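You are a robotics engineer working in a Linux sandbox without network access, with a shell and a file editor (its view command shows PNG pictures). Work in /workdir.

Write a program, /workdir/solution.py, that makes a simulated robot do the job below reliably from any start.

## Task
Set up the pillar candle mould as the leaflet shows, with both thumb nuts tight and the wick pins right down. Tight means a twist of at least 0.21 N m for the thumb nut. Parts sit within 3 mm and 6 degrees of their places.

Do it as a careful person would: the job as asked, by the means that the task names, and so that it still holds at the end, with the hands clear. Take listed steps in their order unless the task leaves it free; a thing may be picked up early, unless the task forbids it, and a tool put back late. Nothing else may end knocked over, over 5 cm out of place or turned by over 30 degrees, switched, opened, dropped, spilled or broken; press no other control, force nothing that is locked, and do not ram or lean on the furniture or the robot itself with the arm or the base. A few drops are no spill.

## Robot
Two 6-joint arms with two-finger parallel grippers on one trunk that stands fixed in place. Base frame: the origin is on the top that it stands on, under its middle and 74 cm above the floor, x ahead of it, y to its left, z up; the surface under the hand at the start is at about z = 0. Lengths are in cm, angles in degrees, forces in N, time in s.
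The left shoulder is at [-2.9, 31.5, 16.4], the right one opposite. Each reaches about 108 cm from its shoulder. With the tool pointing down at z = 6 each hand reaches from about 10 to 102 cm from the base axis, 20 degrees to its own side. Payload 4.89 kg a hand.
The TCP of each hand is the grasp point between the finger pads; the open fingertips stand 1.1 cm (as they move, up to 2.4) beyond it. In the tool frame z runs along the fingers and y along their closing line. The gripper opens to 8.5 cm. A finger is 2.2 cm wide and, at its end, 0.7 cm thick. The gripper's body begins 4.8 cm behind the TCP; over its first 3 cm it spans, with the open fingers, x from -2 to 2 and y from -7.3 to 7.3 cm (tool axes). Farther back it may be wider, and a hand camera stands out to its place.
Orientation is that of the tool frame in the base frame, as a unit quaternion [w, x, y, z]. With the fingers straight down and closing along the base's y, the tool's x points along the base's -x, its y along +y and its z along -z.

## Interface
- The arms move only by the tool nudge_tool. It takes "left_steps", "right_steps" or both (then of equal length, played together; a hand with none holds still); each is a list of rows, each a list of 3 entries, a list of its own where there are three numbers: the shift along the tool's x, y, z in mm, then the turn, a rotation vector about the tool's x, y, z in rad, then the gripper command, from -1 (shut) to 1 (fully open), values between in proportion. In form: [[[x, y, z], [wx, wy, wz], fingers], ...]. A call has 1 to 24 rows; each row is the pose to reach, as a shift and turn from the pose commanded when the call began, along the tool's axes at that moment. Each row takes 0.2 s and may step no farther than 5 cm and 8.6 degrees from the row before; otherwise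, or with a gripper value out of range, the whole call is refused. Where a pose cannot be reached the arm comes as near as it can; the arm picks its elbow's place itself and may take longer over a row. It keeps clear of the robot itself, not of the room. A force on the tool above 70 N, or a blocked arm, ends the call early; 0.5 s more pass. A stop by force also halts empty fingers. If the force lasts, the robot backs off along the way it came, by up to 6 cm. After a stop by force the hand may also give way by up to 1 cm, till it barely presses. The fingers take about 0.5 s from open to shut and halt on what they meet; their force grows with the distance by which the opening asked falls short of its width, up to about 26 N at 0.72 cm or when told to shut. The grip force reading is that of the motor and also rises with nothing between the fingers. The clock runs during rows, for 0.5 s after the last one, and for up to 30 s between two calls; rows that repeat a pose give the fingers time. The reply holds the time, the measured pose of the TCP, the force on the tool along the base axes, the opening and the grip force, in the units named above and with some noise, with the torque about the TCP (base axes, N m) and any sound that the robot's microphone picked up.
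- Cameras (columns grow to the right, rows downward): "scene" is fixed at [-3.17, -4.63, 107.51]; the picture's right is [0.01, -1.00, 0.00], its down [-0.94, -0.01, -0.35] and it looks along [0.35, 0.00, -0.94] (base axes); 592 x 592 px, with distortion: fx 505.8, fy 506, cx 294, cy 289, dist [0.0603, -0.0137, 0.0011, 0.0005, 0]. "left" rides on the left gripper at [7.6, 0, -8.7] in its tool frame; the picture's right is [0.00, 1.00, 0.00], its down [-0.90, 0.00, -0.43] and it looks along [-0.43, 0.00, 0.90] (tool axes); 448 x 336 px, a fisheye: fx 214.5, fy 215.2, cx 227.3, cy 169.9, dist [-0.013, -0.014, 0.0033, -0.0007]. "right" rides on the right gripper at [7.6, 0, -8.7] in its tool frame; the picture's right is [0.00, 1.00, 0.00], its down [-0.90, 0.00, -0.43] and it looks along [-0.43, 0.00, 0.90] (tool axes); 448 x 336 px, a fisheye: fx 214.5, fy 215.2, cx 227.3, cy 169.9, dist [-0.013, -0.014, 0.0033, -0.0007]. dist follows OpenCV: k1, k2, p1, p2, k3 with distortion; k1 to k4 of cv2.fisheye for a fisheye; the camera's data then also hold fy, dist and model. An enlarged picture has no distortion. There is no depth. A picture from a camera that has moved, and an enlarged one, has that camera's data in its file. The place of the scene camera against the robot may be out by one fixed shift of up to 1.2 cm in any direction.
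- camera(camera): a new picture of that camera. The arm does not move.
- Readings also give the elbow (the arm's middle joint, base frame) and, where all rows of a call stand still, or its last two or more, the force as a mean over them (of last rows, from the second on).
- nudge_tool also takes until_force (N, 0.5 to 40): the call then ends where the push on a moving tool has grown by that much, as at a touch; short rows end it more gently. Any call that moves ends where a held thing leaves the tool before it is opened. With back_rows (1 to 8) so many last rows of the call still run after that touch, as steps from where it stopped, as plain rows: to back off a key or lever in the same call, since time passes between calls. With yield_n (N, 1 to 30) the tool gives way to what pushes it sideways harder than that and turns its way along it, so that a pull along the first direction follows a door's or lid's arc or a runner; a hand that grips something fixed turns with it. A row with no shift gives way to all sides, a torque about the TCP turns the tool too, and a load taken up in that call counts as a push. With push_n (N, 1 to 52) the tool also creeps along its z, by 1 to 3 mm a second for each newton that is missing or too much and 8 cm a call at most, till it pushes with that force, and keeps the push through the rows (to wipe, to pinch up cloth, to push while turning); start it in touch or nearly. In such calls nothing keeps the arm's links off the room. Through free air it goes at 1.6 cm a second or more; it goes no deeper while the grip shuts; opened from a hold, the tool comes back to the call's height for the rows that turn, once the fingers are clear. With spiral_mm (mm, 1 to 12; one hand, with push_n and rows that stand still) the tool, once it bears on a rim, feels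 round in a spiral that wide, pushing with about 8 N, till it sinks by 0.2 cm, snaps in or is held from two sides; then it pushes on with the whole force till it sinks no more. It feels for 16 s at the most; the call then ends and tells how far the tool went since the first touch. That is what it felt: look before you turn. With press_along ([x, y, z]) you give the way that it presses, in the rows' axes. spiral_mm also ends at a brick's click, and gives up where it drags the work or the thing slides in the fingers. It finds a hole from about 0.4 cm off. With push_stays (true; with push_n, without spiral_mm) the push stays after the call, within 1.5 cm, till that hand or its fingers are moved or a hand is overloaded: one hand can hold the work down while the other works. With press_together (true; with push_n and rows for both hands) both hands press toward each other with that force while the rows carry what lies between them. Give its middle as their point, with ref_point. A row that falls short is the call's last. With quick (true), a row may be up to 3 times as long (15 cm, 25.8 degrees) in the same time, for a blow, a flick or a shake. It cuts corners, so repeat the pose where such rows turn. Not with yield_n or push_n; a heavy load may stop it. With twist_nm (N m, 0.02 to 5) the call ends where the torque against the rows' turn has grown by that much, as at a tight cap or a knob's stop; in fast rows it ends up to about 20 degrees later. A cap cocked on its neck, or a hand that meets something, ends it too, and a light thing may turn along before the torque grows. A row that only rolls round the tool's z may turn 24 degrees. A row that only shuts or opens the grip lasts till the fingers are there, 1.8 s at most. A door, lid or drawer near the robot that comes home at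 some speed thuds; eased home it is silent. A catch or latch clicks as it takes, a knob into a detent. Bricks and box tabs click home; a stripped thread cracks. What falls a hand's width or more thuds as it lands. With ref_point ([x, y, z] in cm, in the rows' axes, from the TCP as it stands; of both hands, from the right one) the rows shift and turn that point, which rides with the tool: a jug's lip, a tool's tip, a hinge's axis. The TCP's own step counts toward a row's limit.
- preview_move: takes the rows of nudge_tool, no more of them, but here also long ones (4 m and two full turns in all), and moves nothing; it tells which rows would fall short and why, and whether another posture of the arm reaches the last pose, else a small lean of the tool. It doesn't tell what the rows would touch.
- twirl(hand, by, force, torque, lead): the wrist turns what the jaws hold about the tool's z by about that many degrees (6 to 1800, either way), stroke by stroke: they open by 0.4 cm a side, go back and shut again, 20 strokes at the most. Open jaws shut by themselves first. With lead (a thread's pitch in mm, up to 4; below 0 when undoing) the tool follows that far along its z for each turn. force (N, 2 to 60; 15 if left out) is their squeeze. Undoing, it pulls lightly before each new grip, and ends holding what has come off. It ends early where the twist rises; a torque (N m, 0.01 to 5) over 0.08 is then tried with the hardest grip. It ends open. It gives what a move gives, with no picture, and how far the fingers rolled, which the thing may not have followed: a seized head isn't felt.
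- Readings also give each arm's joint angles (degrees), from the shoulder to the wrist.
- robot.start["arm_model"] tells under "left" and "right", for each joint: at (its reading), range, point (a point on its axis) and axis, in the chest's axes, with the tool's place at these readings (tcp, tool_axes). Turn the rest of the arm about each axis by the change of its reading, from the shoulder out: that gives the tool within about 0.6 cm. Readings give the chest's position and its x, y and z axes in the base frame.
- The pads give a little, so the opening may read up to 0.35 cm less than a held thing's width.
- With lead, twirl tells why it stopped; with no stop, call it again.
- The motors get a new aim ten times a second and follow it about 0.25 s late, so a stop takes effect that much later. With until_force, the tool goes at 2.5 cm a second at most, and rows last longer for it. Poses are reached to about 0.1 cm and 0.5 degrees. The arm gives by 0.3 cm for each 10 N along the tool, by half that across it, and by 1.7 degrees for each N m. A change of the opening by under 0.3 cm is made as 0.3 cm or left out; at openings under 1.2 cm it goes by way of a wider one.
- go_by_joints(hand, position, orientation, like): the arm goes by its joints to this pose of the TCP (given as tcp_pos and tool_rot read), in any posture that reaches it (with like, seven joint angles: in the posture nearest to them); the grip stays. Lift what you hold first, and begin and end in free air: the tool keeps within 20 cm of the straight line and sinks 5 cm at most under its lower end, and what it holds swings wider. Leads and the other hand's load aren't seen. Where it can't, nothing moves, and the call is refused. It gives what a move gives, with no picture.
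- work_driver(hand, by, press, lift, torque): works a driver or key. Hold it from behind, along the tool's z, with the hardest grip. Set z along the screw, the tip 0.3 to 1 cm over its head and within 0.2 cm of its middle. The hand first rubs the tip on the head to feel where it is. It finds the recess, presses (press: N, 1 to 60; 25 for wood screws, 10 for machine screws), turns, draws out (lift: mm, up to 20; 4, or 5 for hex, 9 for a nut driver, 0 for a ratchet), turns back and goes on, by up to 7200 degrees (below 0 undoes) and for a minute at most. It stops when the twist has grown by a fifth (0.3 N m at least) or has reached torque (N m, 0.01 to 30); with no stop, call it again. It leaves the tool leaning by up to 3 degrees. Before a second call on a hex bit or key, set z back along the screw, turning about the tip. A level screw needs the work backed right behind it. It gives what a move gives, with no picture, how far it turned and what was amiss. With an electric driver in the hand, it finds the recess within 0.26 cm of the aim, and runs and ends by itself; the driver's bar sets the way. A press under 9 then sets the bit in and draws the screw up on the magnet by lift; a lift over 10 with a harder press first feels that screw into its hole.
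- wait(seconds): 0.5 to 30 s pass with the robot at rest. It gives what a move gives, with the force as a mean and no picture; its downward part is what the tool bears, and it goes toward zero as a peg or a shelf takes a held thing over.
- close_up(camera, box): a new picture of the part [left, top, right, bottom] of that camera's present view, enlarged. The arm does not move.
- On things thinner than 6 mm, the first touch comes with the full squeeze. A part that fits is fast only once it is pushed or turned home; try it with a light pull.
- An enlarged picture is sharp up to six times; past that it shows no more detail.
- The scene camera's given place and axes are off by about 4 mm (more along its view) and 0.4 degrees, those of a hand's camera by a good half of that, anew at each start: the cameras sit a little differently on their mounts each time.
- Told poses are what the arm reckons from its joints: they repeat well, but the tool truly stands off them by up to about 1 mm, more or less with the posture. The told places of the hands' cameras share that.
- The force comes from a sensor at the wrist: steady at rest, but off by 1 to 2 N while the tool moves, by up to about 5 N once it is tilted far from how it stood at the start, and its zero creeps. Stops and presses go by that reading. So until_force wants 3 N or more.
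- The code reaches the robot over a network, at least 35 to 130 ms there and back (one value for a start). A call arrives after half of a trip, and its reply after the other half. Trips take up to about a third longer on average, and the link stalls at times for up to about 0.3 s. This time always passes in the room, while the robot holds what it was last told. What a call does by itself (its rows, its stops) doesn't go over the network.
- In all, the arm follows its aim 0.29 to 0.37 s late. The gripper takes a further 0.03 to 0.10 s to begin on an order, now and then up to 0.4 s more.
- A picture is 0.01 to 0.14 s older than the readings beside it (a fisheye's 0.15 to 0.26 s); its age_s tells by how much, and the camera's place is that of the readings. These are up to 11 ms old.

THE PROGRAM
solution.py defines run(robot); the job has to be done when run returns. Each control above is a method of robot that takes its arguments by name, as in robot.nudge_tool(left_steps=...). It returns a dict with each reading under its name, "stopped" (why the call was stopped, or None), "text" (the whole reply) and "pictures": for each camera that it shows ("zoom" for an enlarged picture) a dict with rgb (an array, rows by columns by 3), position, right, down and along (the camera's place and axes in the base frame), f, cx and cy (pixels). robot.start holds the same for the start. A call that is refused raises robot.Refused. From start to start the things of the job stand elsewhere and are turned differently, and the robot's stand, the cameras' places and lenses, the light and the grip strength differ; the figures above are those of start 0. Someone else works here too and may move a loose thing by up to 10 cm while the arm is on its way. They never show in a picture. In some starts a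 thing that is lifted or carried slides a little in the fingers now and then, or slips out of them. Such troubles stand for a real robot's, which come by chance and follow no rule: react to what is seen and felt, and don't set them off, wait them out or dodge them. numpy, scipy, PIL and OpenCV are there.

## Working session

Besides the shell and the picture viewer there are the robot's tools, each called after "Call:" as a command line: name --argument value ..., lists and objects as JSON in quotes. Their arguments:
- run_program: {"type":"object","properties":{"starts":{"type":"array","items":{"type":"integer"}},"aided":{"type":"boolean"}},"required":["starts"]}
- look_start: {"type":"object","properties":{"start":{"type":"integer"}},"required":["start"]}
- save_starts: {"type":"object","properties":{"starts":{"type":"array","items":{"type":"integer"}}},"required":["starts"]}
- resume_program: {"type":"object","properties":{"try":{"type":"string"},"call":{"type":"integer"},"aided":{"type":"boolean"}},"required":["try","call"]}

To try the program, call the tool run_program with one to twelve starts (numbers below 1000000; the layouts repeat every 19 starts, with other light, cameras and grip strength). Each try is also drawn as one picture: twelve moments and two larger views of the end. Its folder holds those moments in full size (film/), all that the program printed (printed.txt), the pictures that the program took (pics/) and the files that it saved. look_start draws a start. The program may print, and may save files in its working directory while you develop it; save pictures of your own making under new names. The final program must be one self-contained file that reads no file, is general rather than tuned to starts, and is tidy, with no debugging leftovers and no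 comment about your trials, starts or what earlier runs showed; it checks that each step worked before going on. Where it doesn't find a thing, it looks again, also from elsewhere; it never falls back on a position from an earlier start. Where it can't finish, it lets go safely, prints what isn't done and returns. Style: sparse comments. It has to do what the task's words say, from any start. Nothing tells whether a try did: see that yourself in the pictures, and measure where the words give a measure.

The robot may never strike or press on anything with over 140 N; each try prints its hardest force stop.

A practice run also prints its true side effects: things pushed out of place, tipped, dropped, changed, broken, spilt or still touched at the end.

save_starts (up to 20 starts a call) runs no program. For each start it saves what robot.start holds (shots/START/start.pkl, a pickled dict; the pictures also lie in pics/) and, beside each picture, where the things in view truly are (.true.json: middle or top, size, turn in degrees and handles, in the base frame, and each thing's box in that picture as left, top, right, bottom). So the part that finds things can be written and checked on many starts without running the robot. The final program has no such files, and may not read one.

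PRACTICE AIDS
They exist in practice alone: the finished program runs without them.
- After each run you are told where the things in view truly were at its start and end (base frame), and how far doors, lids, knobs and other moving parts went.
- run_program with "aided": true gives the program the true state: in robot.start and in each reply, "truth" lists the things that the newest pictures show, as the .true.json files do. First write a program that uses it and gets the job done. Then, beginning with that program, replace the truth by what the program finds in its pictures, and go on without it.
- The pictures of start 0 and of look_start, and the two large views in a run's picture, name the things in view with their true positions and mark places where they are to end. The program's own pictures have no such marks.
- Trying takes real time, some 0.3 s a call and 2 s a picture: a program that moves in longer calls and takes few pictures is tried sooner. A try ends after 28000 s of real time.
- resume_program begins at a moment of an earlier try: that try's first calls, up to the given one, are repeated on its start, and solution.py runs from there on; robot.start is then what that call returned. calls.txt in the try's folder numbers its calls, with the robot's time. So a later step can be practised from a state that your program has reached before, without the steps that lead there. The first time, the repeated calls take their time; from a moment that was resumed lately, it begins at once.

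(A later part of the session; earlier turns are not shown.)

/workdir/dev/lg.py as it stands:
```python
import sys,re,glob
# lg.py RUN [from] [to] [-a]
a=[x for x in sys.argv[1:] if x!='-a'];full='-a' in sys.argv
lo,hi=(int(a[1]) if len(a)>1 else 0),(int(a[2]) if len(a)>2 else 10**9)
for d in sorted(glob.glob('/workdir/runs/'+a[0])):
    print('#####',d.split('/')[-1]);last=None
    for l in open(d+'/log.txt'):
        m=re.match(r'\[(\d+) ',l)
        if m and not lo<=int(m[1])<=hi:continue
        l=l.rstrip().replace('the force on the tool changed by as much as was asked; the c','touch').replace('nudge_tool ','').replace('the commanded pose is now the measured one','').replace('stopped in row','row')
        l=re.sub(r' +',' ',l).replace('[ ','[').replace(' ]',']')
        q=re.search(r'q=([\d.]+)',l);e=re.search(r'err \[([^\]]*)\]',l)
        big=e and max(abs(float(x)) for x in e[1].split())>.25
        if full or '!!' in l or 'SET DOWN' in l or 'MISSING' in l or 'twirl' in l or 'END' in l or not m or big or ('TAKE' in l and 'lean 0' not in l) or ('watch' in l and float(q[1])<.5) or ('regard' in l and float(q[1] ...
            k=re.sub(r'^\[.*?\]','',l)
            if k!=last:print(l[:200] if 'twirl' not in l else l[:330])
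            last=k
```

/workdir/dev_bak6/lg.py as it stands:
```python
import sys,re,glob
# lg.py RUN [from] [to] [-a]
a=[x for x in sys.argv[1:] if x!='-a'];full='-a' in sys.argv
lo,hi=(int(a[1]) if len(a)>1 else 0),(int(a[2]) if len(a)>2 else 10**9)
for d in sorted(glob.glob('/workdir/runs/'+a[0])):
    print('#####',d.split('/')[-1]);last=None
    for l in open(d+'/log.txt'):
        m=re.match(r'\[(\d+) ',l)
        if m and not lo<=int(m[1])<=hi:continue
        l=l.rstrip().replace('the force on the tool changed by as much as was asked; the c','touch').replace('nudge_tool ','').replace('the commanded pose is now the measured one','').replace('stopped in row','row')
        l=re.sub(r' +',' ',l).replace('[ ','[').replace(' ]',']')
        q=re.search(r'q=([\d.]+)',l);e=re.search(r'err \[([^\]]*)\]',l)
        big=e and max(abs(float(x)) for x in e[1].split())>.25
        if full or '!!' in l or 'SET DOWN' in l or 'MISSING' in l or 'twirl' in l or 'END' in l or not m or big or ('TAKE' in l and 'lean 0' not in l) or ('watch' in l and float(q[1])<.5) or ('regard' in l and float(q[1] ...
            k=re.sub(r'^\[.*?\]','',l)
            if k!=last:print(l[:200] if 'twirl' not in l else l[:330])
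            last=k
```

```bash
cd /workdir; sed -n 1,300p dev/p8*.py
```

```text
# ---------------------------------------------------------------- the job

HOVER = 5.0     # how far the hand stands off a grip before it goes in
PLAY = 1.2      # how much wider than a thing the fingers open
PITCHES = (0, *[s * p for p in (10, 20, 30, 45, 55, 70, 90, 120, 135, 150, 165) for s in (1, -1)], 180)
ATTEMPTS = 24
THREAD = 1.0    # mm a turn
SNUG, TIGHT = 0.15, 0.33    # N m
DROP = 1.0      # how far short of home a pin is let go


def grip_for(thing, pitch):
    """The thing's pose in the tool frame when the hand takes it with this lean."""
    if abs(pitch) > 90:     # for one that is upside down
        return grip_for(thing, np.sign(pitch) * 180 - pitch) @ thing.flip
    if abs(pitch) == 45 and thing.kind == "pin":    # for one that lies
        return inv(upright((0, 0, SHANK), 0, pitch) @ shift(-0.3 * np.sign(pitch), 0, -tip(thing.width)))
    corner = 0.9 * np.clip(pitch / 30, -1, 1)
    rise = (1.1 - abs(corner)) * np.sin(np.radians(abs(pitch)))
    depth = np.clip(abs(pitch) / 45 - 1, 0, 1) * min(1.2, thing.width / 2 - 0.3)
    return inv(upright((0, 0, thing.low + rise), 0, pitch) @ shift(corner, 0, depth - tip(thing.width)))


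def grips(thing):
    """All the grips on a thing with their costs, the cheapest first."""
    variants = [(0, np.eye(4))]
    if thing.name == "hexagonal tube":      # across its corners, for when it lies
        variants += [(6, turn(Z, 30))]
    if thing.kind == "bar":
        variants += [(3, shift(4)), (3, shift(-4))]
    return cheapest([(abs(p) / 20 + max(0, abs(p) - 45) / 5 + cost, grip_for(thing, p) @ variant)
                     for p, (cost, variant) in product(PITCHES, variants)])


def cheapest(options):
    return sorted(options, key=lambda option: option[0])


def lean(grip):
    """The angle between a held thing's axis and the fingers."""
    return angle(grip[:3, 2], -Z)


class Job(Bench):
    def __init__(self, robot):
        super().__init__(robot)
        self.troubles = 0       # mishaps in this step
        self.misses = 0         # tries to seat the held thing
        self.surveyed = set()
        self.chance = np.random.default_rng(0)
        # For each part: where it sits on the base, and how far above that it begins to go in.
        xs = [m[3] for m in MOULDS]
        self.goals = {self.bar: (shift(z=RIM), STUD - RIM)}
        self.goals.update({t: (shift(x, 0, PLATE - RECESS), RECESS) for t, x in zip(self.seals, xs)})
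        self.goals.update({t: (shift(x, 0, RIM - TUBE), 1.3) for t, x in zip(self.tubes, xs)})
        self.goals.update({t: (shift(x, 0, STUD - NUT / 2), NUT / 2) for t, x in zip(self.nuts, STUDS)})
        self.goals.update({t: (shift(x, 0, RIM + BAR - SHANK + DROP), SHANK - DROP)
                           for t, x in zip(self.pins, xs)})

    def ease(self, thing, T, grip, solids, extra=0.0):
        """The room that the hand has to take or leave a thing at T; below zero it isn't free."""
        tool, itself = T @ inv(grip), [(T, h, 0.02) for h in thing.shape.hulls]
        way = [tool @ shift(z=-k) for k in np.arange(0, HOVER + 0.5)] + [shift(z=3) @ tool]
        room = self.arm.clearance(way, solids + itself, thing.width + PLAY, extra=extra)
        return min(room, self.arm.clearance([tool], solids, thing.width, extra=extra)) if room >= 0 else room

    def ways(self, thing, place, grip, but=(), count=1):
        """Of the poses that are the same as this place, the best for this grip, as (cost, pose)."""
        options = []
        if thing.fold >= 12 and abs(place[2, 2]) < 0.99:    # so that one of them has the fingers level
            place = place @ turn(Z, np.degrees(np.arctan2(place[2, 1], place[2, 0])))
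        for T in [place @ S for S in thing.twins]:
            tool = T @ inv(grip)
            q = self.arm.linkage.joints(tool) if tool[2, 2] < -0.45 else None
            if q is not None:
                options.append((angle(tool[:3, 2], -Z) / 20 + (abs(q[5]) / 150) ** 2
                                + self.chance.random() * max(0, self.troubles - 1) / 2, T))
        solids, found = self.solids(thing, *but), []
        for cost, T in cheapest(options):
            if len(found) >= count and cost > found[count - 1][0]:
                break
            room = self.ease(thing, T, grip, solids)
            if room >= 0:
                found = cheapest(found + [(cost + 1 / (room + 0.5) - 1 / 3.5, T)])
        return found[:count]

    def seatings(self, thing, grip):
        if lean(grip) > (50 if thing in self.pins else 35):
            return []
        return self.ways(thing, self.base.pose @ self.goals[thing][0], grip, count=3)

    def plans(self, thing, to_seat, but=()):
        """Ways (cost, pose, grip) to take a thing, the best first."""
        found = []
        for least, grip in grips(thing):
            while found and found[0][0] < least:
                yield found.pop(0)
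            takes = self.ways(thing, thing.pose, grip, but, 3)
            if takes and to_seat:
                least += min([5] + [cost for cost, _ in self.seatings(thing, grip)])
            found = cheapest(found + [(cost + least, T, grip) for cost, T in takes])
        yield from found

    def plan(self, thing, to_seat):
        """The best (pose, grip) to take a thing with that the arm can get to and away from."""
        arm = self.arm
        for _, T, grip in islice(self.plans(thing, to_seat), 24):
            arm.opening, tool, load = thing.width + PLAY, T @ inv(grip), (thing, grip)
            hover, lifted = tool @ shift(z=-HOVER), self.lifted(tool, load)
            there = self.route(arm.tool, hover)
            back = there and self.route(lifted, arm.aloft, load)
            if back and arm.manages(there + between(hover, shift(z=-0.2) @ tool) + between(tool, lifted) + back):
                return T, grip
        return None

    def fetch(self, thing, due):
        """Pick up a thing, or else a part that is in the way of it."""
        for arm in sorted(self.arms, key=lambda a: norm(thing.middle - a.linkage.shoulder) - 15 * (a is self.arm)):
            self.use(arm)
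            plan = self.plan(thing, thing is due)
            if plan:
                return self.take(thing, *plan)
            ideal = list(islice(self.plans(thing, False, self.loose()), 3))
            for t in self.loose(thing):
                solids = [(t.pose, *solid) for solid in t.solids]
                if any(self.ease(thing, T, grip, solids) < 0 for _, T, grip in ideal):
                    plan = self.plan(t, False)
                    if plan:
                        return self.take(t, *plan)
        for arm in (self.arm, self.idle):
            self.use(arm)
            if self.drag(thing):
                return
        thing.lose()
        raise Mishap(f"the hands can't get at the {thing.name}")

    def slides(self, thing):
        """Free shifts over the table for a thing, the most useful first."""
        rolls = thing.fold == ROUND and abs(thing.pose[2, 2]) < 0.8
        along = unit(thing.pose[:3, 2] * [1, 1, 0]) if rolls else X
        points, found = apply(thing.pose, thing.shape.sparse[::3, :3]), []
        for bearing in range(0, 360, 180 if rolls and thing in self.tubes else 20):
            way, options = apply(turn(Z, bearing), along), []
            for k in range(1, 17):
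                if self.gaps(points + k * way + 0.3 * Z, thing).min() < -0.1:
                    break
                end = thing.middle + k * way
                inside = min(end[0] - 17, 52 - end[0], *[norm((end - a.linkage.shoulder)[:2]) - 27 for a in self.arms])
                room = min(self.gaps(end[None] * [1, 1, 0] + 6 * Z, thing)[0], 10) + min(inside, 0)
                cost = k / 8 - room + 6 * (rolls and bearing % 180 > 0) + self.chance.random() * self.troubles / 2
                options += [(cost, k * way)] * (k > 2)
            found += cheapest(options)[::3]
        steps = [step for _, step in cheapest(found)]
        best = (s for s in steps[:40] if any(self.ways(thing, pose(s) @ thing.pose, grip) for _, grip in grips(thing)))
        return [*islice(best, 4), *steps[:8]]

    def drag(self, thing):
        """Draw a thing that can't be gripped into the open under a fingertip; tells whether there was a way."""
        arm, solids = self.arm, self.solids(thing)
        spots = {"bar": [(x, 0, BAR / 2) for x in (0, 8, -8)], "pin": [(0, 0, PIN - 0.9)]}
        touches = []
        for spot in apply(thing.pose, np.array(spots.get(thing.kind, [thing.bounds.centre]))):
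            column = spot + np.arange(6, 0, -0.1)[:, None] * Z
            inside = np.min([h.distance(apply(inv(thing.pose), column)) for h in thing.shape.hulls], axis=0) < 0
            for pitch, yaw in product((0, 20, -20, 35, -35, 50, -50), heading(self.base.pose) + np.arange(0, 360, 30)):
                tool = upright(column[np.argmax(inside)] + 0.1 * Z, yaw, pitch) @ shift(np.sign(pitch), 0, -tip(0))
                if arm.clearance([shift(z=2.5) @ tool, tool], solids, 0) >= 0:
                    touches.append(tool)
        for step, tool in product(self.slides(thing) if touches else [], touches):
            if arm.clearance(between(tool, pose(step) @ tool), solids, 0) >= 0:
                arm.opening = 0
                if self.travel(shift(z=2.5) @ tool):
                    arm.feel(shift(z=-1) @ tool, 4)
                    arm.play(between(arm.tool, pose(step) @ arm.tool, 0.7), push_n=5,
                             press_along=(-arm.tool[2, :3]).tolist())
                    thing.pose = pose(step) @ thing.pose
                    thing.lose()
                    self.lift()
                    return True
        return False

    def approach(self, thing, T, grip):
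        """Bring the open fingers round a thing, looking at it on the way."""
        arm = self.arm
        thing.pose, arm.opening = T, thing.width + PLAY
        back = T @ inv(grip) @ shift(z=-HOVER)
        self.reach(shift(z=max(0, 15 - back[2, 3])) @ back, back)
        arm.rest()
        self.update(thing)
        if self.troubles < 4 and thing.seat is None:
            self.review(thing)
        for away in (HOVER, 0):
            if self.ease(thing, thing.pose, grip, self.solids(thing), -0.15) < -0.6:
                raise Mishap(f"no room round the {thing.name}")
            tool = thing.pose @ inv(grip)
            arm.go(tool @ shift(z=-max(away, 3)), 2.0)
            if not away and arm.feel(tool) and apart(arm.tool, tool)[0] > 0.3:
                raise Mishap(f"the fingers met something by the {thing.name}")
            arm.rest()
            self.update(thing, 0.2)
        arm.go(thing.pose @ inv(grip))
        if apart(arm.tool, thing.pose @ inv(grip))[0] > 0.35:
            raise Mishap(f"the hand fell short of the {thing.name}")

    def take(self, thing, T, grip):
        arm = self.arm
        self.approach(thing, T, grip)
        arm.load, arm.grip, thing.seat, self.misses = thing, grip, None, 0
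        arm.fingers(0)
        self.lift()

    def lifted(self, tool, load):
        """The first pose straight above this one where the hand and its load are clear."""
        arm, solids, gap = self.arm, self.solids(load and load[0]), load and load[0].width
        poses = [shift(z=k) @ tool for k in np.arange(1.5, 13)]
        poses[1:] = takewhile(lambda T: arm.clearance([T], [], gap, load) >= 0, poses[1:])
        return next((T for T in poses if arm.clearance([T], solids, gap, load, 0.3) >= 0), poses[0])

    def lift(self):
        arm = self.arm
        arm.go(self.lifted(arm.tool, arm.load and (arm.load, arm.grip)), 1.2)

    def regard(self, trust=-1.0):
        """See how the held thing sits in the fingers; tells whether it was seen.
        A new pose has to score better by trust than the one that is known."""
        arm, thing = self.arm, self.arm.load
        arm.rest()
        squash = np.diag([1, min(1, arm.gap / thing.width) if thing in self.seals else 1, 1, 1])
        pads, spin = arm.tool @ shift(z=1.5), 1.5 * (thing.fold != ROUND)

        def attempt(view, slip, spread, reaches, handicap):
            T, quality = fit(thing.shape, pads @ slip @ inv(pads) @ thing.pose @ squash, [view], spread,
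                             reaches, self.blinds(thing), pads[:3, :3], pads[:3, 3])
            return quality - handicap, T @ inv(squash)

        view, wide = arm.look(thing, thing.pose, 1.2), ((0.6, 0.1, 0.6, 2, 12, spin), (1.2, 0.6, 0.25, 0.1), 0.05)
        fits = [attempt(view, np.eye(4), (0.2, 0.1, 0.2, 1.2, 3, spin), (0.5, 0.25, 0.1), 0),
                attempt(view, np.eye(4), *wide), attempt(view, np.eye(4), wide[0], (), -trust)]
        if max(quality for quality, _ in fits) < 0.45:
            view = arm.look(thing, thing.pose, 4.0)
            fits += [attempt(view, shift(x, 0, z) @ turn(Y, tilt), *wide)
                     for x, z, tilt in product((0, -1, 1), (0, 1.2, 2.4), (0, -16, 16, -32, 32))]
        quality, T = max(fits, key=lambda f: f[0])
        if quality > THERE:
            thing.pose, arm.grip = T, inv(arm.tool) @ T
        return quality > THERE

    def release(self):
        """Let go and draw back."""
        arm, thing = self.arm, self.arm.load
        arm.load = None
        arm.fingers(max(arm.gap, thing.width) + PLAY)
        arm.go(arm.tool @ shift(z=-HOVER), 1.5)
        arm.rest()

    def aim(self, thing, seat):
        """Look at what a part goes into; gives the pose of its seat."""
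        self.update(self.base, 0.3)
        if thing in self.pins:
            T, quality = self.watch(self.bar, (0.1, 0.1, 0.1, 0.3, 0.3, 0.3), (0.3, 0.1))
            if quality > SURE:
                return T @ inv(self.bar.seat) @ seat
        return self.base.pose @ seat

    def insert(self, thing, T):
        """Line the held thing up over its seat and push it home."""
        arm, entry, pin = self.arm, self.goals[thing][1], thing in self.pins
        seat = inv(self.base.pose) @ T
        aside = shift(*self.chance.normal(size=2) * 0.04 * self.misses)
        self.misses += 1
        for again in range(5):
            seen = self.regard(0.12 if pin and again else -1)    # a pin's tip hardly shows against the bar
            T = self.aim(thing, seat)
            if not seen or self.ease(thing, T, arm.grip, self.solids(), -0.15) < -0.6:
                raise Mishap(f"the {thing.name} has shifted in the fingers")
            tool = aside @ shift(z=entry + 0.35) @ T @ inv(arm.grip)
            distance, degrees = apart(tool @ arm.grip, thing.pose)
            arm.go(tool, 1.0)
            if distance < 0.15 and degrees < 1.0:
                break
        arm.feel(shift(z=-entry - (0.35 if pin else 0.75)) @ tool, 4 if pin else 6)
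        for force in {"seal": (15, 30, 48), "tube": (15, 30, 48), "pin": ()}.get(thing.kind, (8,)):
            arm.press(-Z, force)
            if not 0.2 < thing.pose[2, 3] - T[2, 3] < max(entry - 0.1, 0.45):
                break
        if not -0.5 < thing.pose[2, 3] - T[2, 3] < (1.0 if pin else 0.26):
            raise Mishap(f"the {thing.name} didn't go in")
        self.release()
        if not self.check(thing, seat):
            raise Mishap(f"the {thing.name} isn't seated")

    def check(self, thing, seat):
        """Look whether a thing is on this seat, and note where it is."""
        pin, T = thing in self.pins, self.base.pose @ seat
        thing.pose = T
        thing.pose, quality = self.watch(thing, (0.2, 0.2, 0.6 if pin else 0.3, 2, 2, 3 * (thing.fold != ROUND)))
        if quality < 0.36:
            thing.lose()
```

```bash
cd /workdir; sed -n 301,560p dev/p8*.py; cat dev/x_log.py dev/x_drop.py
```

```text
        elif thing.alike(thing.pose, T, DROP + 0.4 if pin else 0.3, 5) and thing.pose[2, 3] < T[2, 3] + 0.3:
            thing.pose, thing.seat = T, seat
            self.base.distant = self.base.distant.plus(thing.distant, seat)
        return thing.seat is not None

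    def check_under(self, thing):
        """Look whether a nut or pin that slipped out over its seat has dropped onto it."""
        seat, at = self.goals[thing][0], thing.last * [1, 1, 0]
        if norm((at - (self.base.pose @ seat)[:3, 3])[:2]) < 1.0 and not self.arm.load:
            self.arm.opening = 4
            if self.travel(*[upright(at + 19 * Z, yaw) for yaw in (0, 45, -45, 90, -90)]):
                self.arm.rest()
                self.check(thing, seat)

    def free_places(self, thing):
        """Spots with room all round, nearest first."""
        spots = np.mgrid[24:50:2.0, -20:52:2.0, :1].reshape(3, -1).T
        spots = spots[[min(norm((p - a.linkage.shoulder)[:2]) for a in self.arms) > 29 for p in spots]]
        room, radius = np.full(len(spots), 11.0), min(norm(thing.bounds.half[:2]), 5)
        for t in self.known():
            for hull, _ in t.solids:
                distance = hull.distance(apply(inv(t.pose), spots + Z * hull.centre[2] * (t.width is None)
                                               + Z * t.middle[2] * (t.width is not None)))
                if t is self.boards[0]:
                    spots[distance < 0, 2] = BOARD
                    distance = np.where(np.abs(distance) > radius, np.inf, 0)
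                room = np.minimum(room, distance)
        cost = norm(spots - thing.middle, axis=1) / 8 - room
        return [spots[k] for k in np.argsort(cost) if room[k] > radius + 2.5]

    def restings(self, thing):
        """Free places (tilt, pose) for the held thing, as upright as the grip allows."""
        arm = self.arm
        spots = self.free_places(thing)[3 * self.troubles:][:40:4]
        tilts = {"pin": (87, -87, 60, -60), "tube": (0, 90, -90)}.get(thing.kind, (0, 30, -30, 60, -60, 180))
        for tilt, at in product(tilts, spots):
            options = []
            for yaw in range(0, 360, 30):
                T = pose(at) @ turn(Z, yaw) @ turn(Y, tilt) @ pose(-thing.bounds.centre)
                T = thing.resting(T, at[2])
                tool = T @ inv(arm.grip)
                q = arm.linkage.joints(tool) if tool[2, 2] < -0.45 else None
                if q is not None:
                    options.append((apart(arm.tool, tool)[1] + abs(q[5]) / 2, T))
            pitch = 120 if tilt == 180 else 45 if abs(tilt) > 80 else 0
            regrips = [grip_for(thing, p) for p in {pitch, -pitch}]
            for _, T in cheapest(options):
                if (self.ease(thing, T, arm.grip, self.solids()) > 0.5
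                        and (0 < abs(tilt) < 80 or any(self.ways(thing, T, grip) for grip in regrips))):
                    yield tilt, T

    def set_down(self):
        """Put the held thing on a free spot, or at worst on what is under it."""
        arm, thing = self.arm, self.arm.load
        height = 1.5 if self.regard() else 5
        for tilt, T in islice(self.restings(thing), 8):
            if self.travel(shift(z=height) @ T @ inv(arm.grip)):
                if self.regard():
                    arm.go(shift(z=0.8) @ T @ inv(arm.grip), 1.0)
                arm.feel(shift(z=-0.6) @ T @ inv(arm.grip), 4)
                self.release()
                thing.pose = T
                return thing.lose() if 0 < abs(tilt) < 80 else self.update(thing)
        if self.troubles > 2:
            arm.feel(shift(z=-arm.tool[2, 3]) @ arm.tool, 4)
            self.release()
            thing.lose()
        raise Mishap(f"no free place for the {thing.name}")

    def locate(self, thing):
        """Make sure that this thing, the base, and whatever went missing have a pose."""
        if not self.arm.load and thing.last is None and thing.pose is None:
            self.use(self.left if thing in self.parts[:6] else self.right)
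        if not self.arm.load and self.arm not in self.surveyed:
            self.survey()
            self.surveyed.add(self.arm)
        for t in (self.base, *self.parts):
            needed = t in (self.base, thing)
            if t.pose is None and t.last is not None and t.kind in ("nut", "pin"):
                self.check_under(t)
            if t.pose is None and (needed or t.last is not None):
                self.search(t)
                if t.pose is None and needed and not self.arm.load:
                    self.use(self.idle)
                    self.search(t)
                if t.pose is None and needed:
                    raise Mishap(f"the {t.name} is nowhere to be seen")
                t.last = None

    def install(self, thing):
        """One attempt to get a part onto its seat; tells whether it is there."""
        self.locate(thing)
        if thing.seat is not None:
            return True
        if not self.arm.load:
            swept = [t for t in self.loose() if t.middle[2] > 3.5 and t.kind == "tube"
                     and any(norm((t.middle - a.linkage.shoulder)[:2]) < 23.5 for a in self.arms)]
            self.fetch(swept[0] if swept else thing, thing)
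        if not self.arm.load:
            return False
        arm, entry = self.arm, self.goals[thing][1]
        for _, T in self.seatings(thing, arm.grip) if arm.load is thing and self.misses < 4 else ():
            if self.travel(shift(z=entry + 2) @ T @ inv(arm.grip)):
                self.insert(thing, T)
                return True
        self.set_down()
        return False

    def facing(self, thing, grip):
        """The pose of a seated thing that suits this grip, for an arm that has room there."""
        for arm in (self.right, self.left):
            self.use(arm)
            for _, T in self.ways(thing, thing.pose, grip):
                return T
        raise Mishap(f"no room round the {thing.name}")

    def twirl(self, turns, torque):
        """Turn what is between the fingers, for as long as it goes; tells whether it took the torque."""
        arm, calls = self.arm, int(np.ceil(abs(turns) / 3.3))
        for _ in range(calls):
            arm.read(self.robot.twirl(hand=arm.side, by=360 * turns / calls, torque=torque,
                                      lead=THREAD * np.sign(turns)))
            arm.opening = arm.gap
            if arm.stopped:
                break
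        return "torque asked" in (arm.stopped or "")

    def screw(self, nut, turns, torque):
        """Turn a nut on its stud; tells whether it has come down on the bar and taken the torque."""
        if not self.install(nut):
            return False
        grip, seat = grip_for(nut, 0), nut.seat
        self.approach(nut, self.facing(nut, grip), grip)
        arm, held = self.arm, self.twirl(turns, torque)
        arm.go(arm.tool @ shift(z=-HOVER), 1.5)
        arm.rest()
        self.update(self.base, 0.3)
        sunk = min(seat[2, 3] - RIM - BAR, np.inf if held else turns * THREAD / 10)
        nut.pose = shift(z=-sunk) @ self.base.pose @ seat
        nut.pose, quality = self.watch(nut, (0.1, 0.1, 0.4, 0.5, 0.5, 15))
        nut.seat = inv(self.base.pose) @ nut.pose
        if quality < SURE:
            nut.lose()
            raise Mishap("the thumb nut isn't on its stud")
        if held and nut.seat[2, 3] > RIM + BAR + 0.38:
            self.unscrew(nut)
            raise Mishap("the thumb nut bound on its thread")
        return held

    def unscrew(self, nut):
        grip = grip_for(nut, 0)
        self.approach(nut, self.facing(nut, grip), grip)
        self.twirl(-3, 2 * TIGHT)
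        self.arm.fingers(nut.width + PLAY)
        nut.seat = None

    def push_down(self, pin):
        """Press a pin home with the shut fingers; tells whether its head is on the bar."""
        if not self.install(pin):
            return False
        grip = inv(upright((0, 0, PIN)) @ shift(z=-tip(0)))
        pin.seat = shift(z=-DROP) @ self.goals[pin][0]
        pin.pose = self.base.pose @ pin.seat
        seat = inv(self.base.pose) @ self.facing(pin, grip)
        arm = self.arm
        arm.opening = 4
        self.reach(shift(z=4) @ self.base.pose @ seat @ inv(grip))
        arm.rest()
        T = self.aim(pin, seat)
        tool = T @ inv(grip)
        arm.fingers(0)
        arm.go(shift(z=2.2) @ tool, 1.0)
        arm.feel(shift(z=-0.4) @ tool)
        for force in (15, 30, 52):
            arm.press(-Z, force)
            short = arm.tool[2, 3] - tool[2, 3]
            if short < 0.12:
                break
        arm.go(shift(z=4) @ tool, 1.5)
        arm.fingers(4)
        arm.rest()
        pin.pose = shift(z=short) @ T
        pin.pose, quality = self.watch(pin, (0.2, 0.2, 0.4, 2, 2, 0))
        if quality < THERE:
            pin.lose()
            raise Mishap("the wick pin isn't in its hole")
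        if short > 0.2 or not pin.alike(pin.pose, T, 0.4, 6):
            pin.seat = None
            raise Mishap("the wick pin won't go right down")
        return True

    def recover(self):
        """Get the hand clear after a mishap."""
        arm = self.arm
        try:
            arm.rest()
        except Mishap:
            pass
        if not arm.load and arm.opening < 1:
            arm.fingers(arm.gap + 3)
        self.lift()

    def persist(self, what, action, *arguments):
        """Repeat an action till it tells that it has worked; tells whether it did."""
        troubled, self.troubles = False, 0
        for _ in range(ATTEMPTS):
            try:
                if troubled:
                    self.recover()
                troubled = False
                if action(*arguments):
                    return True
            except (Mishap, self.robot.Refused) as mishap:
                print(f"{what}: {mishap}")
                troubled = True
                self.troubles += 1
        return False

    def begin(self):
        self.use(self.left)
        return True

    def run_down(self, nut):
        """Turn a nut nearly down: drawn tight ahead of the other, it would lever the bar up."""
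        return self.screw(nut, 6, SNUG) or nut.seat is not None

    def finish(self):
        if self.arm.load:
            self.set_down()
        self.park()
        return True

    def steps(self):
        first, second = self.nuts
        yield "making room", self.begin
        for thing in [*self.seals, *self.tubes, self.bar, *self.nuts]:
            yield "placing the " + thing.name, self.install, thing
        yield "running a thumb nut down", self.run_down, first
        for nut, torque in [(second, SNUG), (first, TIGHT), (second, TIGHT), (first, TIGHT)]:
            yield "tightening the thumb nuts", self.screw, nut, 9.9, torque
        for pin, mould in zip(self.pins, MOULDS):
            yield f"setting the {mould[0]} tube's wick pin", self.push_down, pin


def run(robot):
    job = Job(robot)
    steps = list(job.steps())
    while steps and job.persist(*steps[0]):
        steps.pop(0)
    if not job.persist("drawing back", job.finish):
        steps.append(("drawing back",))
    if steps:
        print("Not done: " + ", ".join(dict.fromkeys(step[0] for step in steps)) + ".")
    else:
        print("The mould is set up.")


# ---- dev only
import pickle, time, os, traceback
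from PIL import Image
np.set_printoptions(precision=2, suppress=True, linewidth=170)
LOG = dict(n=0, truth=None, t=0, call=0, t0=time.time())
def things_of(r):
    t = r.get('truth')
    return (t['things'] if isinstance(t, dict) else t) or []
class Spy:
    def __init__(s, robot):
        s.r = robot; s.start = robot.start; s.Refused = robot.Refused
    def __getattr__(s, name):
        def f(**k):
            r = getattr(s.r, name)(**k); LOG['call'] += 1
            if 'truth' in r: LOG['truth'] = things_of(r)
            LOG['t'] = r.get('t', LOG['t'])
            side = k.get('hand') or ('left' if 'left_steps' in k else 'right')
            snd = {a: b for a, b in r.items() if 'sound' in a or 'hear' in a}
            odd = [l for l in r['text'].split('\n') if any(w in l for w in ('sound', 'thud', 'click', 'crack', 'heard'))]
            if odd: say('!! sound', odd)
            if name == 'twirl' or r.get('stopped') or 'push_n' in k or 'twist_nm' in k or snd:
                say('   ', name, {a: b for a, b in k.items() if 'steps' not in a and a != 'press_along'}, '->', (r.get('stopped') or '')[:(200 if name == 'twirl' else 90)], '|',
                    ' '.join(l for l in r['text'].split('\n') if not l.startswith(('left_', 'right_', 'chest', 't:')))[:400] if name == 'twirl' else '', snd or '',
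                    r.get(side + '_tcp_pos'), r.get(side + '_contact_force'), r.get(side + '_finger_gap'))
            return r
        return f
def say(*a):
    with open('log.txt', 'a') as f: print(f"[{LOG['call']} {LOG['t']:.0f}s]", *a, file=f)
_print = print
def print(*a, **k):
    _print(*a, **k)
    if 'file' not in k: say('!!', *a)
def show(T): return f"({T[0,3]:.2f},{T[1,3]:.2f},{T[2,3]:.2f}) y{heading(T):.0f} t{angle(T[:3,2],Z):.1f}"
def error(thing, T):
    tr = [t for t in (LOG['truth'] or []) if 'centre' in t and thing.name.split()[0] in t['name'] and thing.name.split()[-1] in t['name']]
    mid = apply(T, thing.bounds.centre)
    if not tr: return ''
    t = min(tr, key=lambda t: norm(mid - t['centre']))
    return f"err {mid - t['centre']} tt{t.get('tilt', 0)}"
def overlay(views, items, k=1):
    LOG['n'] += 1
    for j, v in enumerate(views):
        im = np.ascontiguousarray(v.rgb.copy())
        for shape, T, blinds in items:
            t = trace(shape, T, v, 0, blinds)
            if t:
                for p, s in zip(t['uv'], agreement(t['offset'], t['strength'])):
                    cv2.circle(im, (int(p[0] * 16), int(p[1] * 16)), 14, (0, 255, 0) if s > .4 else (255, 0, 0), -1, cv2.LINE_AA, 4)
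        Image.fromarray(im).save(f"v{LOG['n']:03d}_{j}.jpg", quality=80)
    return LOG['n']
def wrap(cls, name):
    def deco(g):
        f = getattr(cls, name); setattr(cls, name, lambda s, *a, **k: g(f, s, *a, **k))
    return deco
@wrap(Arm, 'look')
def _(f, s, *a, **k):
    LOG['view'] = f(s, *a, **k); return LOG['view']
@wrap(Bench, 'watch')
def _(f, s, thing, *a, **k):
    T, q = f(s, thing, *a, **k)
    say(f"#{overlay([LOG['view']], [(thing.shape, T, s.blinds(thing))])} watch", thing.name, show(T), f'q={q:.2f}', 'mv', np.array(apart(thing.pose, T)), error(thing, T))
    return T, q
@wrap(Job, 'regard')
def _(f, s, *a, **k):
    g = s.arm.grip; t = s.arm.load; r = f(s, *a, **k); T = t.pose
    if t in s.seals:
        S_ = s.arm.tool @ np.diag([1, min(1, s.arm.gap / t.width), 1, 1]) @ inv(s.arm.tool); T = S_ @ T
    say(f"#{overlay([LOG['view']], [(t.shape, T, s.blinds(t))])} regard", t.name, show(T), f"q={score(t.shape, T, [LOG['view']], s.blinds(t)):.2f} gap {s.arm.gap}",
        'dg', untwist(inv(g) @ s.arm.grip) * [1, 1, 1, 57, 57, 57], error(t, T))
    return r
@wrap(Bench, 'identify')
def _(f, s, things, sketches, *a, **k):
    miss = [t for t in things if t.pose is None]; t0 = time.process_time(); res = f(s, things, sketches, *a, **k)
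    views = [x.view for x in sketches]
    for t in miss:
        say('  identify', t.name, 'MISSING' if t.pose is None else f'{show(t.pose)} q={score(t.distant, t.pose, views, s.blinds(t), 1.5):.2f} ' + error(t, t.pose))
    if any(t.width for t in miss):
        say(f"#{overlay(views, [(t.distant, t.pose, s.blinds(t)) for t in s.known()])} identified cpu {time.process_time() - t0:.0f}", [t.name for t in res])
    return res
@wrap(Bench, 'calibrate')
def _(f, s):
    f(s); say('calibrated', s.arm.side, untwist(s.arm.mount) * [1, 1, 1, 57, 57, 57], show(s.base.pose), error(s.base, s.base.pose))
@wrap(Job, 'take')
def _(f, s, thing, T, grip):
    say('TAKE', s.arm.side, thing.name, show(T), f'lean {lean(grip):.0f}'); return f(s, thing, T, grip)
@wrap(Job, 'insert')
def _(f, s, thing, T):
    say('INSERT', thing.name, show(T)); return f(s, thing, T)
@wrap(Job, 'set_down')
def _(f, s):
    say('SET DOWN', s.arm.load.name); return f(s)
@wrap(Job, 'persist')
def _(f, s, what, *a):
    try: pickle.dump(dict(things=[(t.pose, t.seat, t.last) for t in (s.base, *s.parts, *s.props)], mounts=[(x.mount, x.calibrated, x.parked) for x in s.arms], arm=s.arm.side), open(f"state{LOG['call']}.pkl", 'wb'))
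    except Exception: pass
    say('==', what, f"real {time.time() - LOG['t0']:.0f} cpu {time.process_time():.0f}"); return f(s, what, *a)
_run = run
def run(robot):
    try: _run(Spy(robot))
    except Exception: say(traceback.format_exc()); raise
    say('END', f"real {time.time() - LOG['t0']:.0f} cpu {time.process_time():.0f}")


# ---- dev only: forced drops
DROPS = dict(seal=0.35, tube=0.35, bar=0.7, nut=0.8, pin=0.8)
RNG = None
@wrap(Job, 'take')
def _(f, s, thing, T, grip):
    global RNG
    if RNG is None: RNG = np.random.default_rng(int(np.asarray(s.robot.start['pictures']['scene']['rgb'])[::7, ::7].sum()))
    LOG['fuse'] = None
    if not getattr(thing, 'fell', 0) and RNG.random() < DROPS[thing.kind]:
        LOG['fuse'] = int(RNG.integers(8, 48))
    return f(s, thing, T, grip)
@wrap(Arm, 'play')
def _(f, s, rows, **o):
    if s.load and LOG.get('fuse') is not None and not o and apart(s.tool, rows[-1])[0] > 0.05:
        if LOG['fuse'] < len(rows):
            k = min(LOG['fuse'], len(rows) - 1); LOG['fuse'] = None; thing = s.load; thing.fell = 1
            if k > 5: f(s, rows[:k - 5]); rows = rows[k - 5:]; k = 5
            wide = float(2 * min(OPEN, s.gap + 1.0) / OPEN - 1)
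            steps = [untwist(inv(s.tool) @ T) for T in rows[:k + 2]]
            steps = [[(d[:3] * 10).tolist(), d[3:].tolist(), -1 if i < k else wide] for i, d in enumerate(steps)]
            steps += [[*steps[-1][:2], wide]] * 2
            s.read(s.robot.nudge_tool(**{s.side + '_steps': steps}))
            say('!! FORCED DROP', thing.name, show(s.tool @ s.grip))
            return f(s, [s.tool] * 2)
        LOG['fuse'] -= len(rows)
    return f(s, rows, **o)
@wrap(Job, 'steps')
def _(f, s):
    return [st for st in f(s) if 'tighten' not in st[0] and 'running' not in st[0]]
@wrap(Job, 'drag')
def _(f, s, thing):
    r = f(s, thing); say('!! DRAG', s.arm.side, thing.name, r, thing.last); return r
```

```bash
cd /workdir; ls runs | tail -20; python3 dev/lg.py '016_start71' | grep -n '!!\|==\|TAKE\|SET DOWN' | cut -c1-190 | head -120
```

```text
014_start22
014_start24
014_start34
015_start38
015_start39
015_start40
015_start42
015_start44
015_start45
015_start48
015_start49
016_start60
016_start62
016_start65
016_start66
016_start69
016_start70
016_start71
016_start72
017_start12
5:[84 105s] TAKE left round seal (19.91,20.45,0.92) y-6 t19.1 lean 10
6:[97 121s] !! placing the round seal: no room round the round seal
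7:[99 124s] TAKE left round seal (19.95,20.38,0.89) y-22 t18.2 lean 10
8:[148 164s] TAKE left hexagonal seal (47.78,28.20,1.47) y-28 t0.0 lean 10
9:[172 189s] !! FORCED DROP hexagonal seal (44.14,21.32,7.78) y-33 t0.3
10:[173 190s] !! placing the hexagonal seal: the hexagonal seal is not in the hand
16:[258 257s] !! placing the hexagonal seal: the hexagonal seal isn't seated
22:[324 308s] !! placing the square seal: the square seal isn't where it was
23:[424 401s] !! DRAG right round tube False None
24:[425 406s] !! DRAG left round tube False None
25:[425 406s] !! placing the round tube: the hands can't get at the round tube
27:[494 464s] TAKE left round tube (12.53,29.85,2.58) y-89 t90.0 lean 45
28:[518 502s] SET DOWN round tube
29:[526 514s] !! sound ['heard: thud']
30:[526 514s] !! FORCED DROP round tube (31.68,-18.36,11.25) y-58 t2.5
31:[527 515s] !! placing the round tube: the round tube is not in the hand
32:[553 538s] TAKE right round tube (29.47,-16.78,2.54) y98 t77.5 lean 20
34:[668 658s] !! sound ['heard: thud']
35:[668 658s] !! FORCED DROP hexagonal tube (31.96,11.74,12.99) y-41 t0.3
36:[669 659s] !! placing the hexagonal tube: the hexagonal tube is not in the hand
37:[706 683s] TAKE left hexagonal tube (36.35,16.13,3.77) y154 t90.0 lean 45
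38:[731 733s] SET DOWN hexagonal tube
39:[799 790s] TAKE left square tube (37.01,48.38,2.18) y-156 t90.0 lean 45
40:[812 798s] !! placing the square tube: no room round the square tube
41:[814 802s] TAKE left square tube (33.78,40.43,2.24) y118 t90.0 lean 70
42:[838 821s] SET DOWN square tube
43:[842 824s] !! placing the square tube: the square tube is not in the hand
44:[879 850s] TAKE left square tube (37.18,48.19,2.28) y-161 t90.0 lean 45
45:[903 878s] SET DOWN square tube
46:[907 888s] !! FORCED DROP square tube (38.32,49.25,8.26) y-17 t37.3
47:[908 890s] !! placing the square tube: the square tube is not in the hand
48:[945 914s] TAKE left square tube (36.79,61.45,2.28) y144 t90.0 lean 45
49:[969 945s] SET DOWN square tube
50:[972 952s] !! sound ['heard: thud']
51:[972 952s] !! placing the square tube: the square tube is not in the hand
52:[1009 976s] TAKE left square tube (26.99,31.44,3.63) y-110 t90.0 lean 55
53:[1023 1002s] SET DOWN square tube
54:[1110 1094s] !! placing the clamp bar: the clamp bar has shifted in the fingers
55:[1112 1097s] SET DOWN clamp bar
56:[1193 1172s] !! FORCED DROP clamp bar (30.95,-4.07,12.85) y13 t0.3
57:[1194 1174s] !! placing the clamp bar: the clamp bar is not in the hand
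58:[1395 1347s] !! FORCED DROP wick pin (30.20,-36.29,15.21) y-20 t0.3
59:[1396 1348s] !! setting the round tube's wick pin: the wick pin is not in the hand
63:[1549 1472s] !! FORCED DROP wick pin (36.35,-36.12,14.42) y-11 t0.3
64:[1550 1473s] !! setting the hexagonal tube's wick pin: the wick pin is not in the hand
70:[1736 1634s] !! The mould is set up.
```

```bash
cd /workdir; cat dev/lg.py; cat dev/mock.py; cat dev/runmock.sh; cat dev/mc.py
```

```text
import sys,re,glob
# lg.py RUN [from] [to] [-a]
a=[x for x in sys.argv[1:] if x!='-a'];full='-a' in sys.argv
lo,hi=(int(a[1]) if len(a)>1 else 0),(int(a[2]) if len(a)>2 else 10**9)
for d in sorted(glob.glob('/workdir/runs/'+a[0])):
    print('#####',d.split('/')[-1]);last=None
    for l in open(d+'/log.txt'):
        m=re.match(r'\[(\d+) ',l)
        if m and not lo<=int(m[1])<=hi:continue
        l=l.rstrip().replace('the force on the tool changed by as much as was asked; the c','touch').replace('nudge_tool ','').replace('the commanded pose is now the measured one','').replace('stopped in row','row')
        l=re.sub(r' +',' ',l).replace('[ ','[').replace(' ]',']')
        q=re.search(r'q=([\d.]+)',l);e=re.search(r'err \[([^\]]*)\]',l)
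        big=e and max(abs(float(x)) for x in e[1].split())>.25
        if full or '!!' in l or 'SET DOWN' in l or 'MISSING' in l or 'twirl' in l or 'END' in l or not m or big or ('TAKE' in l and 'lean 0' not in l) or ('watch' in l and float(q[1])<.5) or ('regard' in l and float(q[1])<.31) or 'blocked' in l:
            k=re.sub(r'^\[.*?\]','',l)
            if k!=last:print(l[:200] if 'twirl' not in l else l[:330])
            last=k
from common import *
exec(open('/workdir/dev/x_aid.py').read().split('def note(')[0]+'def from_truth('+open('/workdir/dev/x_aid.py').read().split('def from_truth(')[1],S.__dict__)
def true_poses(i,job,rng=None):
    P={};th=[t for t in truth(i) if 'size' in t]
    names={'mould leaflet':'leaflet','laundry basket':'basket'}
    for t in th:
        name=names.get(t['name'],t['name'].replace(' mould tube',' tube'))
        for k in (job.base,*job.parts,*job.props):
            if k.name==name and k not in P:
                yaw=t['yaw']+(180 if k is job.base else 90 if k in job.props else 0);R=turn(Z,yaw);tl=t.get('tilt',0)
                P[k]=pose(t['centre'])@R@pose(-k.bounds.centre)
                if k in job.props or k is job.base:P[k][2,3]=0
                if tl>5:P[k]=(t,tl)
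                break
    if job.boards[1] not in P: P[job.boards[1]]=pose(P[job.bar][:3,3]*[1,1,0]-[0,8,0])
    if job.boards[0] not in P:
        c=P[job.boards[1]][:3,3];P[job.boards[0]]=pose((c[0],c[1]+58,0))
    for k,v in P.items():
        if isinstance(v,tuple):
            t,tl=v;c=np.array(t['centre'])
            if k.kind=='tube': R=turn(Z,np.random.default_rng(i+SEED).uniform(0,180) if SEED else t['yaw'])@turn(X,90)
            else:
                d=c[:2]-P[job.boards[0]][:2,3];d=np.array([np.sign(d[0]),0,0]) if abs(d[0])-14>abs(d[1])-12 else np.array([0,np.sign(d[1]),0])
                R=turn(np.cross(Z,d),tl)
            P[k]=pose(c)@R@pose(-k.bounds.centre)
    for k in job.props[:2]:
        if k not in P:P[k]=pose((57,0,0) if k.name=='leaflet' else (P[job.props[0]][0,3]+1.5,max(41.5,P[job.props[0]][1,3]+38),0))
    return P
class Robot:
    class Refused(Exception):pass
    def __init__(s,i):
        s.start=pickle.load(open(f'/workdir/shots/{i}/start.pkl','rb'));s.r={k:v for k,v in s.start.items()};s.t=0
    def nudge_tool(s,**k):
        j=s.job;a=j.arm;rows=k[a.side+'_steps'];last=np.eye(4)
        for d,w,g in rows:
            T=twist(np.r_[np.array(d)/10,w]);x=apart(last,T);assert x[0]<=5 and x[1]<=8.6,x;last=T
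        T=a.tool@last;s.t+=.2*len(rows)+.5
        if 'until_force' in k and a.load and a.load.kind!='pin': T=shift(z=.4)@T
        if 'until_force' in k and a.opening==0 and not a.load: T=shift(z=.4)@T
        q=a.linkage.joints(T)
        if q is None: print('   unreachable',T[:3,3]);q=a.q
        x=Rotation.from_matrix(T[:3,:3]).as_quat()
        s.r.update({a.side+'_tcp_pos':T[:3,3].tolist(),a.side+'_tool_rot':[x[3],*x[:3]],a.side+'_joint angles':np.insert(q,2,0),a.side+'_finger_gap':a.load.width if a.load else a.opening})
        if a.load:s.P[a.load]=T@a.grip
        return s.r
    def wait(s,**k):s.t+=.5;return s.r
    def twirl(s,**k):
        return dict(s.r,stopped='the twist torque asked')
class M(Job):
    def watch(s,t,*a,**k):
        return t.twin(s.robot.P[t],t.pose) if t.seat is None and t.fold<30 and not t.flips else t.pose,.8
    def review(s,t):pass
    def regard(s):return True
    def glance(s,L,height=33):
        r=[1 for x,y,yaw in L if s.travel(upright((x,y,height),yaw))]
        if len(r)<len(L):s.o.append(f'views{len(r)}/{len(L)}')
        class K: view=types.SimpleNamespace()
        return [K for _ in r]
    def identify(s,things,sk,area=None,fallen=False):
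        for t in things:
            if t.pose is None:t.pose=s.robot.P[t]
        return []
    def calibrate(s):
        at=np.r_[s.base.pose[:2,3].clip((24,-12),(38,10)),24]
        for yaw in (0,100,-100):s.reach(upright(at,yaw*s.arm.linkage.sign))
        s.arm.calibrated=True
    def take(s,t,T,g):
        s.o.append(f'{"" if s.arm is s.left else "R:"}{t.name[:2]}{t.kind[:2]}'+(f'/{lean(g):.0f}' if lean(g)>1 else ''));Job.take(s,t,T,g)
    def set_down(s):
        t=s.arm.load;Job.set_down(s);s.o.append(f'>({t.middle[0]:.0f},{t.middle[1]:.0f})')
SEED=int(os.environ.get('SEED',0)) if (os:=__import__('os')) else 0
if __name__=='__main__':
  for i in map(int,sys.argv[1:]):
    r=Robot(i);j=r.job=M(r);r.P=true_poses(i,j);j.o=[];t0=time.time()
    for st in [*j.steps(),('end',j.finish)]:
        if not j.persist(*st):print('STUCK',st[0]);break
    print(i,f'cpu {time.time()-t0:.0f} t {r.t:.0f}',' '.join(j.o),flush=True)
cd /workdir/dev
f(){ grep -v unreach | uniq -c | cut -c7-200 | sed 's/R:clba R:thnu[/0-9]* R:thnu[/0-9]* R:wipi[/0-9]* R:wipi[/0-9]* R:wipi.*/ok/'; }
( (timeout 250 python3 -u mock.py 0 1 2 3 4 5 6 7 8 9 2>&1;  SEED=1 timeout 120 python3 -u mock.py 5 7 12 14 15 16 2>&1) | f > /tmp/o1 & (timeout 250 python3 -u mock.py 10 11 12 13 14 15 16 17 18 2>&1; SEED=2 timeout 120 python3 -u mock.py 5 7 12 14 15 16 2>&1) | f > /tmp/o2; wait); cat /tmp/o1 /tmp/o2 | head -60
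from mock import *
# mc.py layout...: share of dropped poses near the base that no arm can take
rng=np.random.default_rng(1)
def staged(i,k):
    r=Robot(i);j=r.job=M(r);r.P=true_poses(i,j);j.o=[];j.begin()
    for t,T in r.P.items(): t.pose=T
    for a in j.arms: a.calibrated=True
    for t in j.parts[:k]:
        t.seat=j.goals[t][0] if t not in j.nuts or k<9 else shift(z=-.6)@j.goals[t][0];t.pose=j.base.pose@t.seat
    j.use(j.right);j.use(j.left);j.park()
    return j
def drop(j,t):
    while True:
        p=np.r_[rng.uniform(-18,18),rng.uniform(-9,9),0]
        tilt=rng.choice({'nut':[0,180,45,90],'seal':[0,180],'tube':[0,90,90],'pin':[87],'bar':[0,90]}[t.kind])
        T=j.base.pose@pose(p)@turn(Z,rng.uniform(0,360))@turn(X,tilt)@pose(-t.bounds.centre)
        on=abs(p[0])<13.4 and abs(p[1])<4.4
        T=t.resting(T,PLATE if on else 0);pts=apply(T,t.shape.rows[::3,:3])
        if all(h.distance(apply(inv(k.pose),pts)).min()>0.02 for k in j.known(t) for h,_ in k.solids): return T,p,tilt
if __name__=='__main__':
  for k in map(int,sys.argv[1].split(',')):
    n=nd=0;bad=[];t0=time.time()
    for i in map(int,sys.argv[3:]):
        j=staged(i,k);t=j.parts[k]
        for _ in range(int(sys.argv[2])):
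            t.pose,p,tilt=drop(j,t);n+=1;ok=False;first=True
            for tries in range(4):
                for a in j.arms:
                    j.arm=a
                    if j.plan(t,True): ok=True;break
                if ok:break
                nd+=first;first=False
                for a in j.arms:
                    j.arm=a;keep=t.pose,a.tool,a.q,a.gap,dict(j.robot.r);j.moved=None
                    t.lose=lambda:None
                    d=j.drag(t);a.tool,a.q,a.gap=keep[1:4];j.robot.r=keep[4];a.opening=OPEN
                    if d:
                        q=apply(inv(j.base.pose),t.middle);t.pose=t.resting(t.pose,PLATE if abs(q[0])<13.4 and abs(q[1])<4.4 else 0);break
                else: break
            if not ok: bad.append(f'L{i}({p[0]:.1f},{p[1]:.1f})t{tilt}d{tries}')
    print(t.name,f'{len(bad)}/{nd}/{n} cpu {time.time()-t0:.0f}',*bad[:14],flush=True)
```

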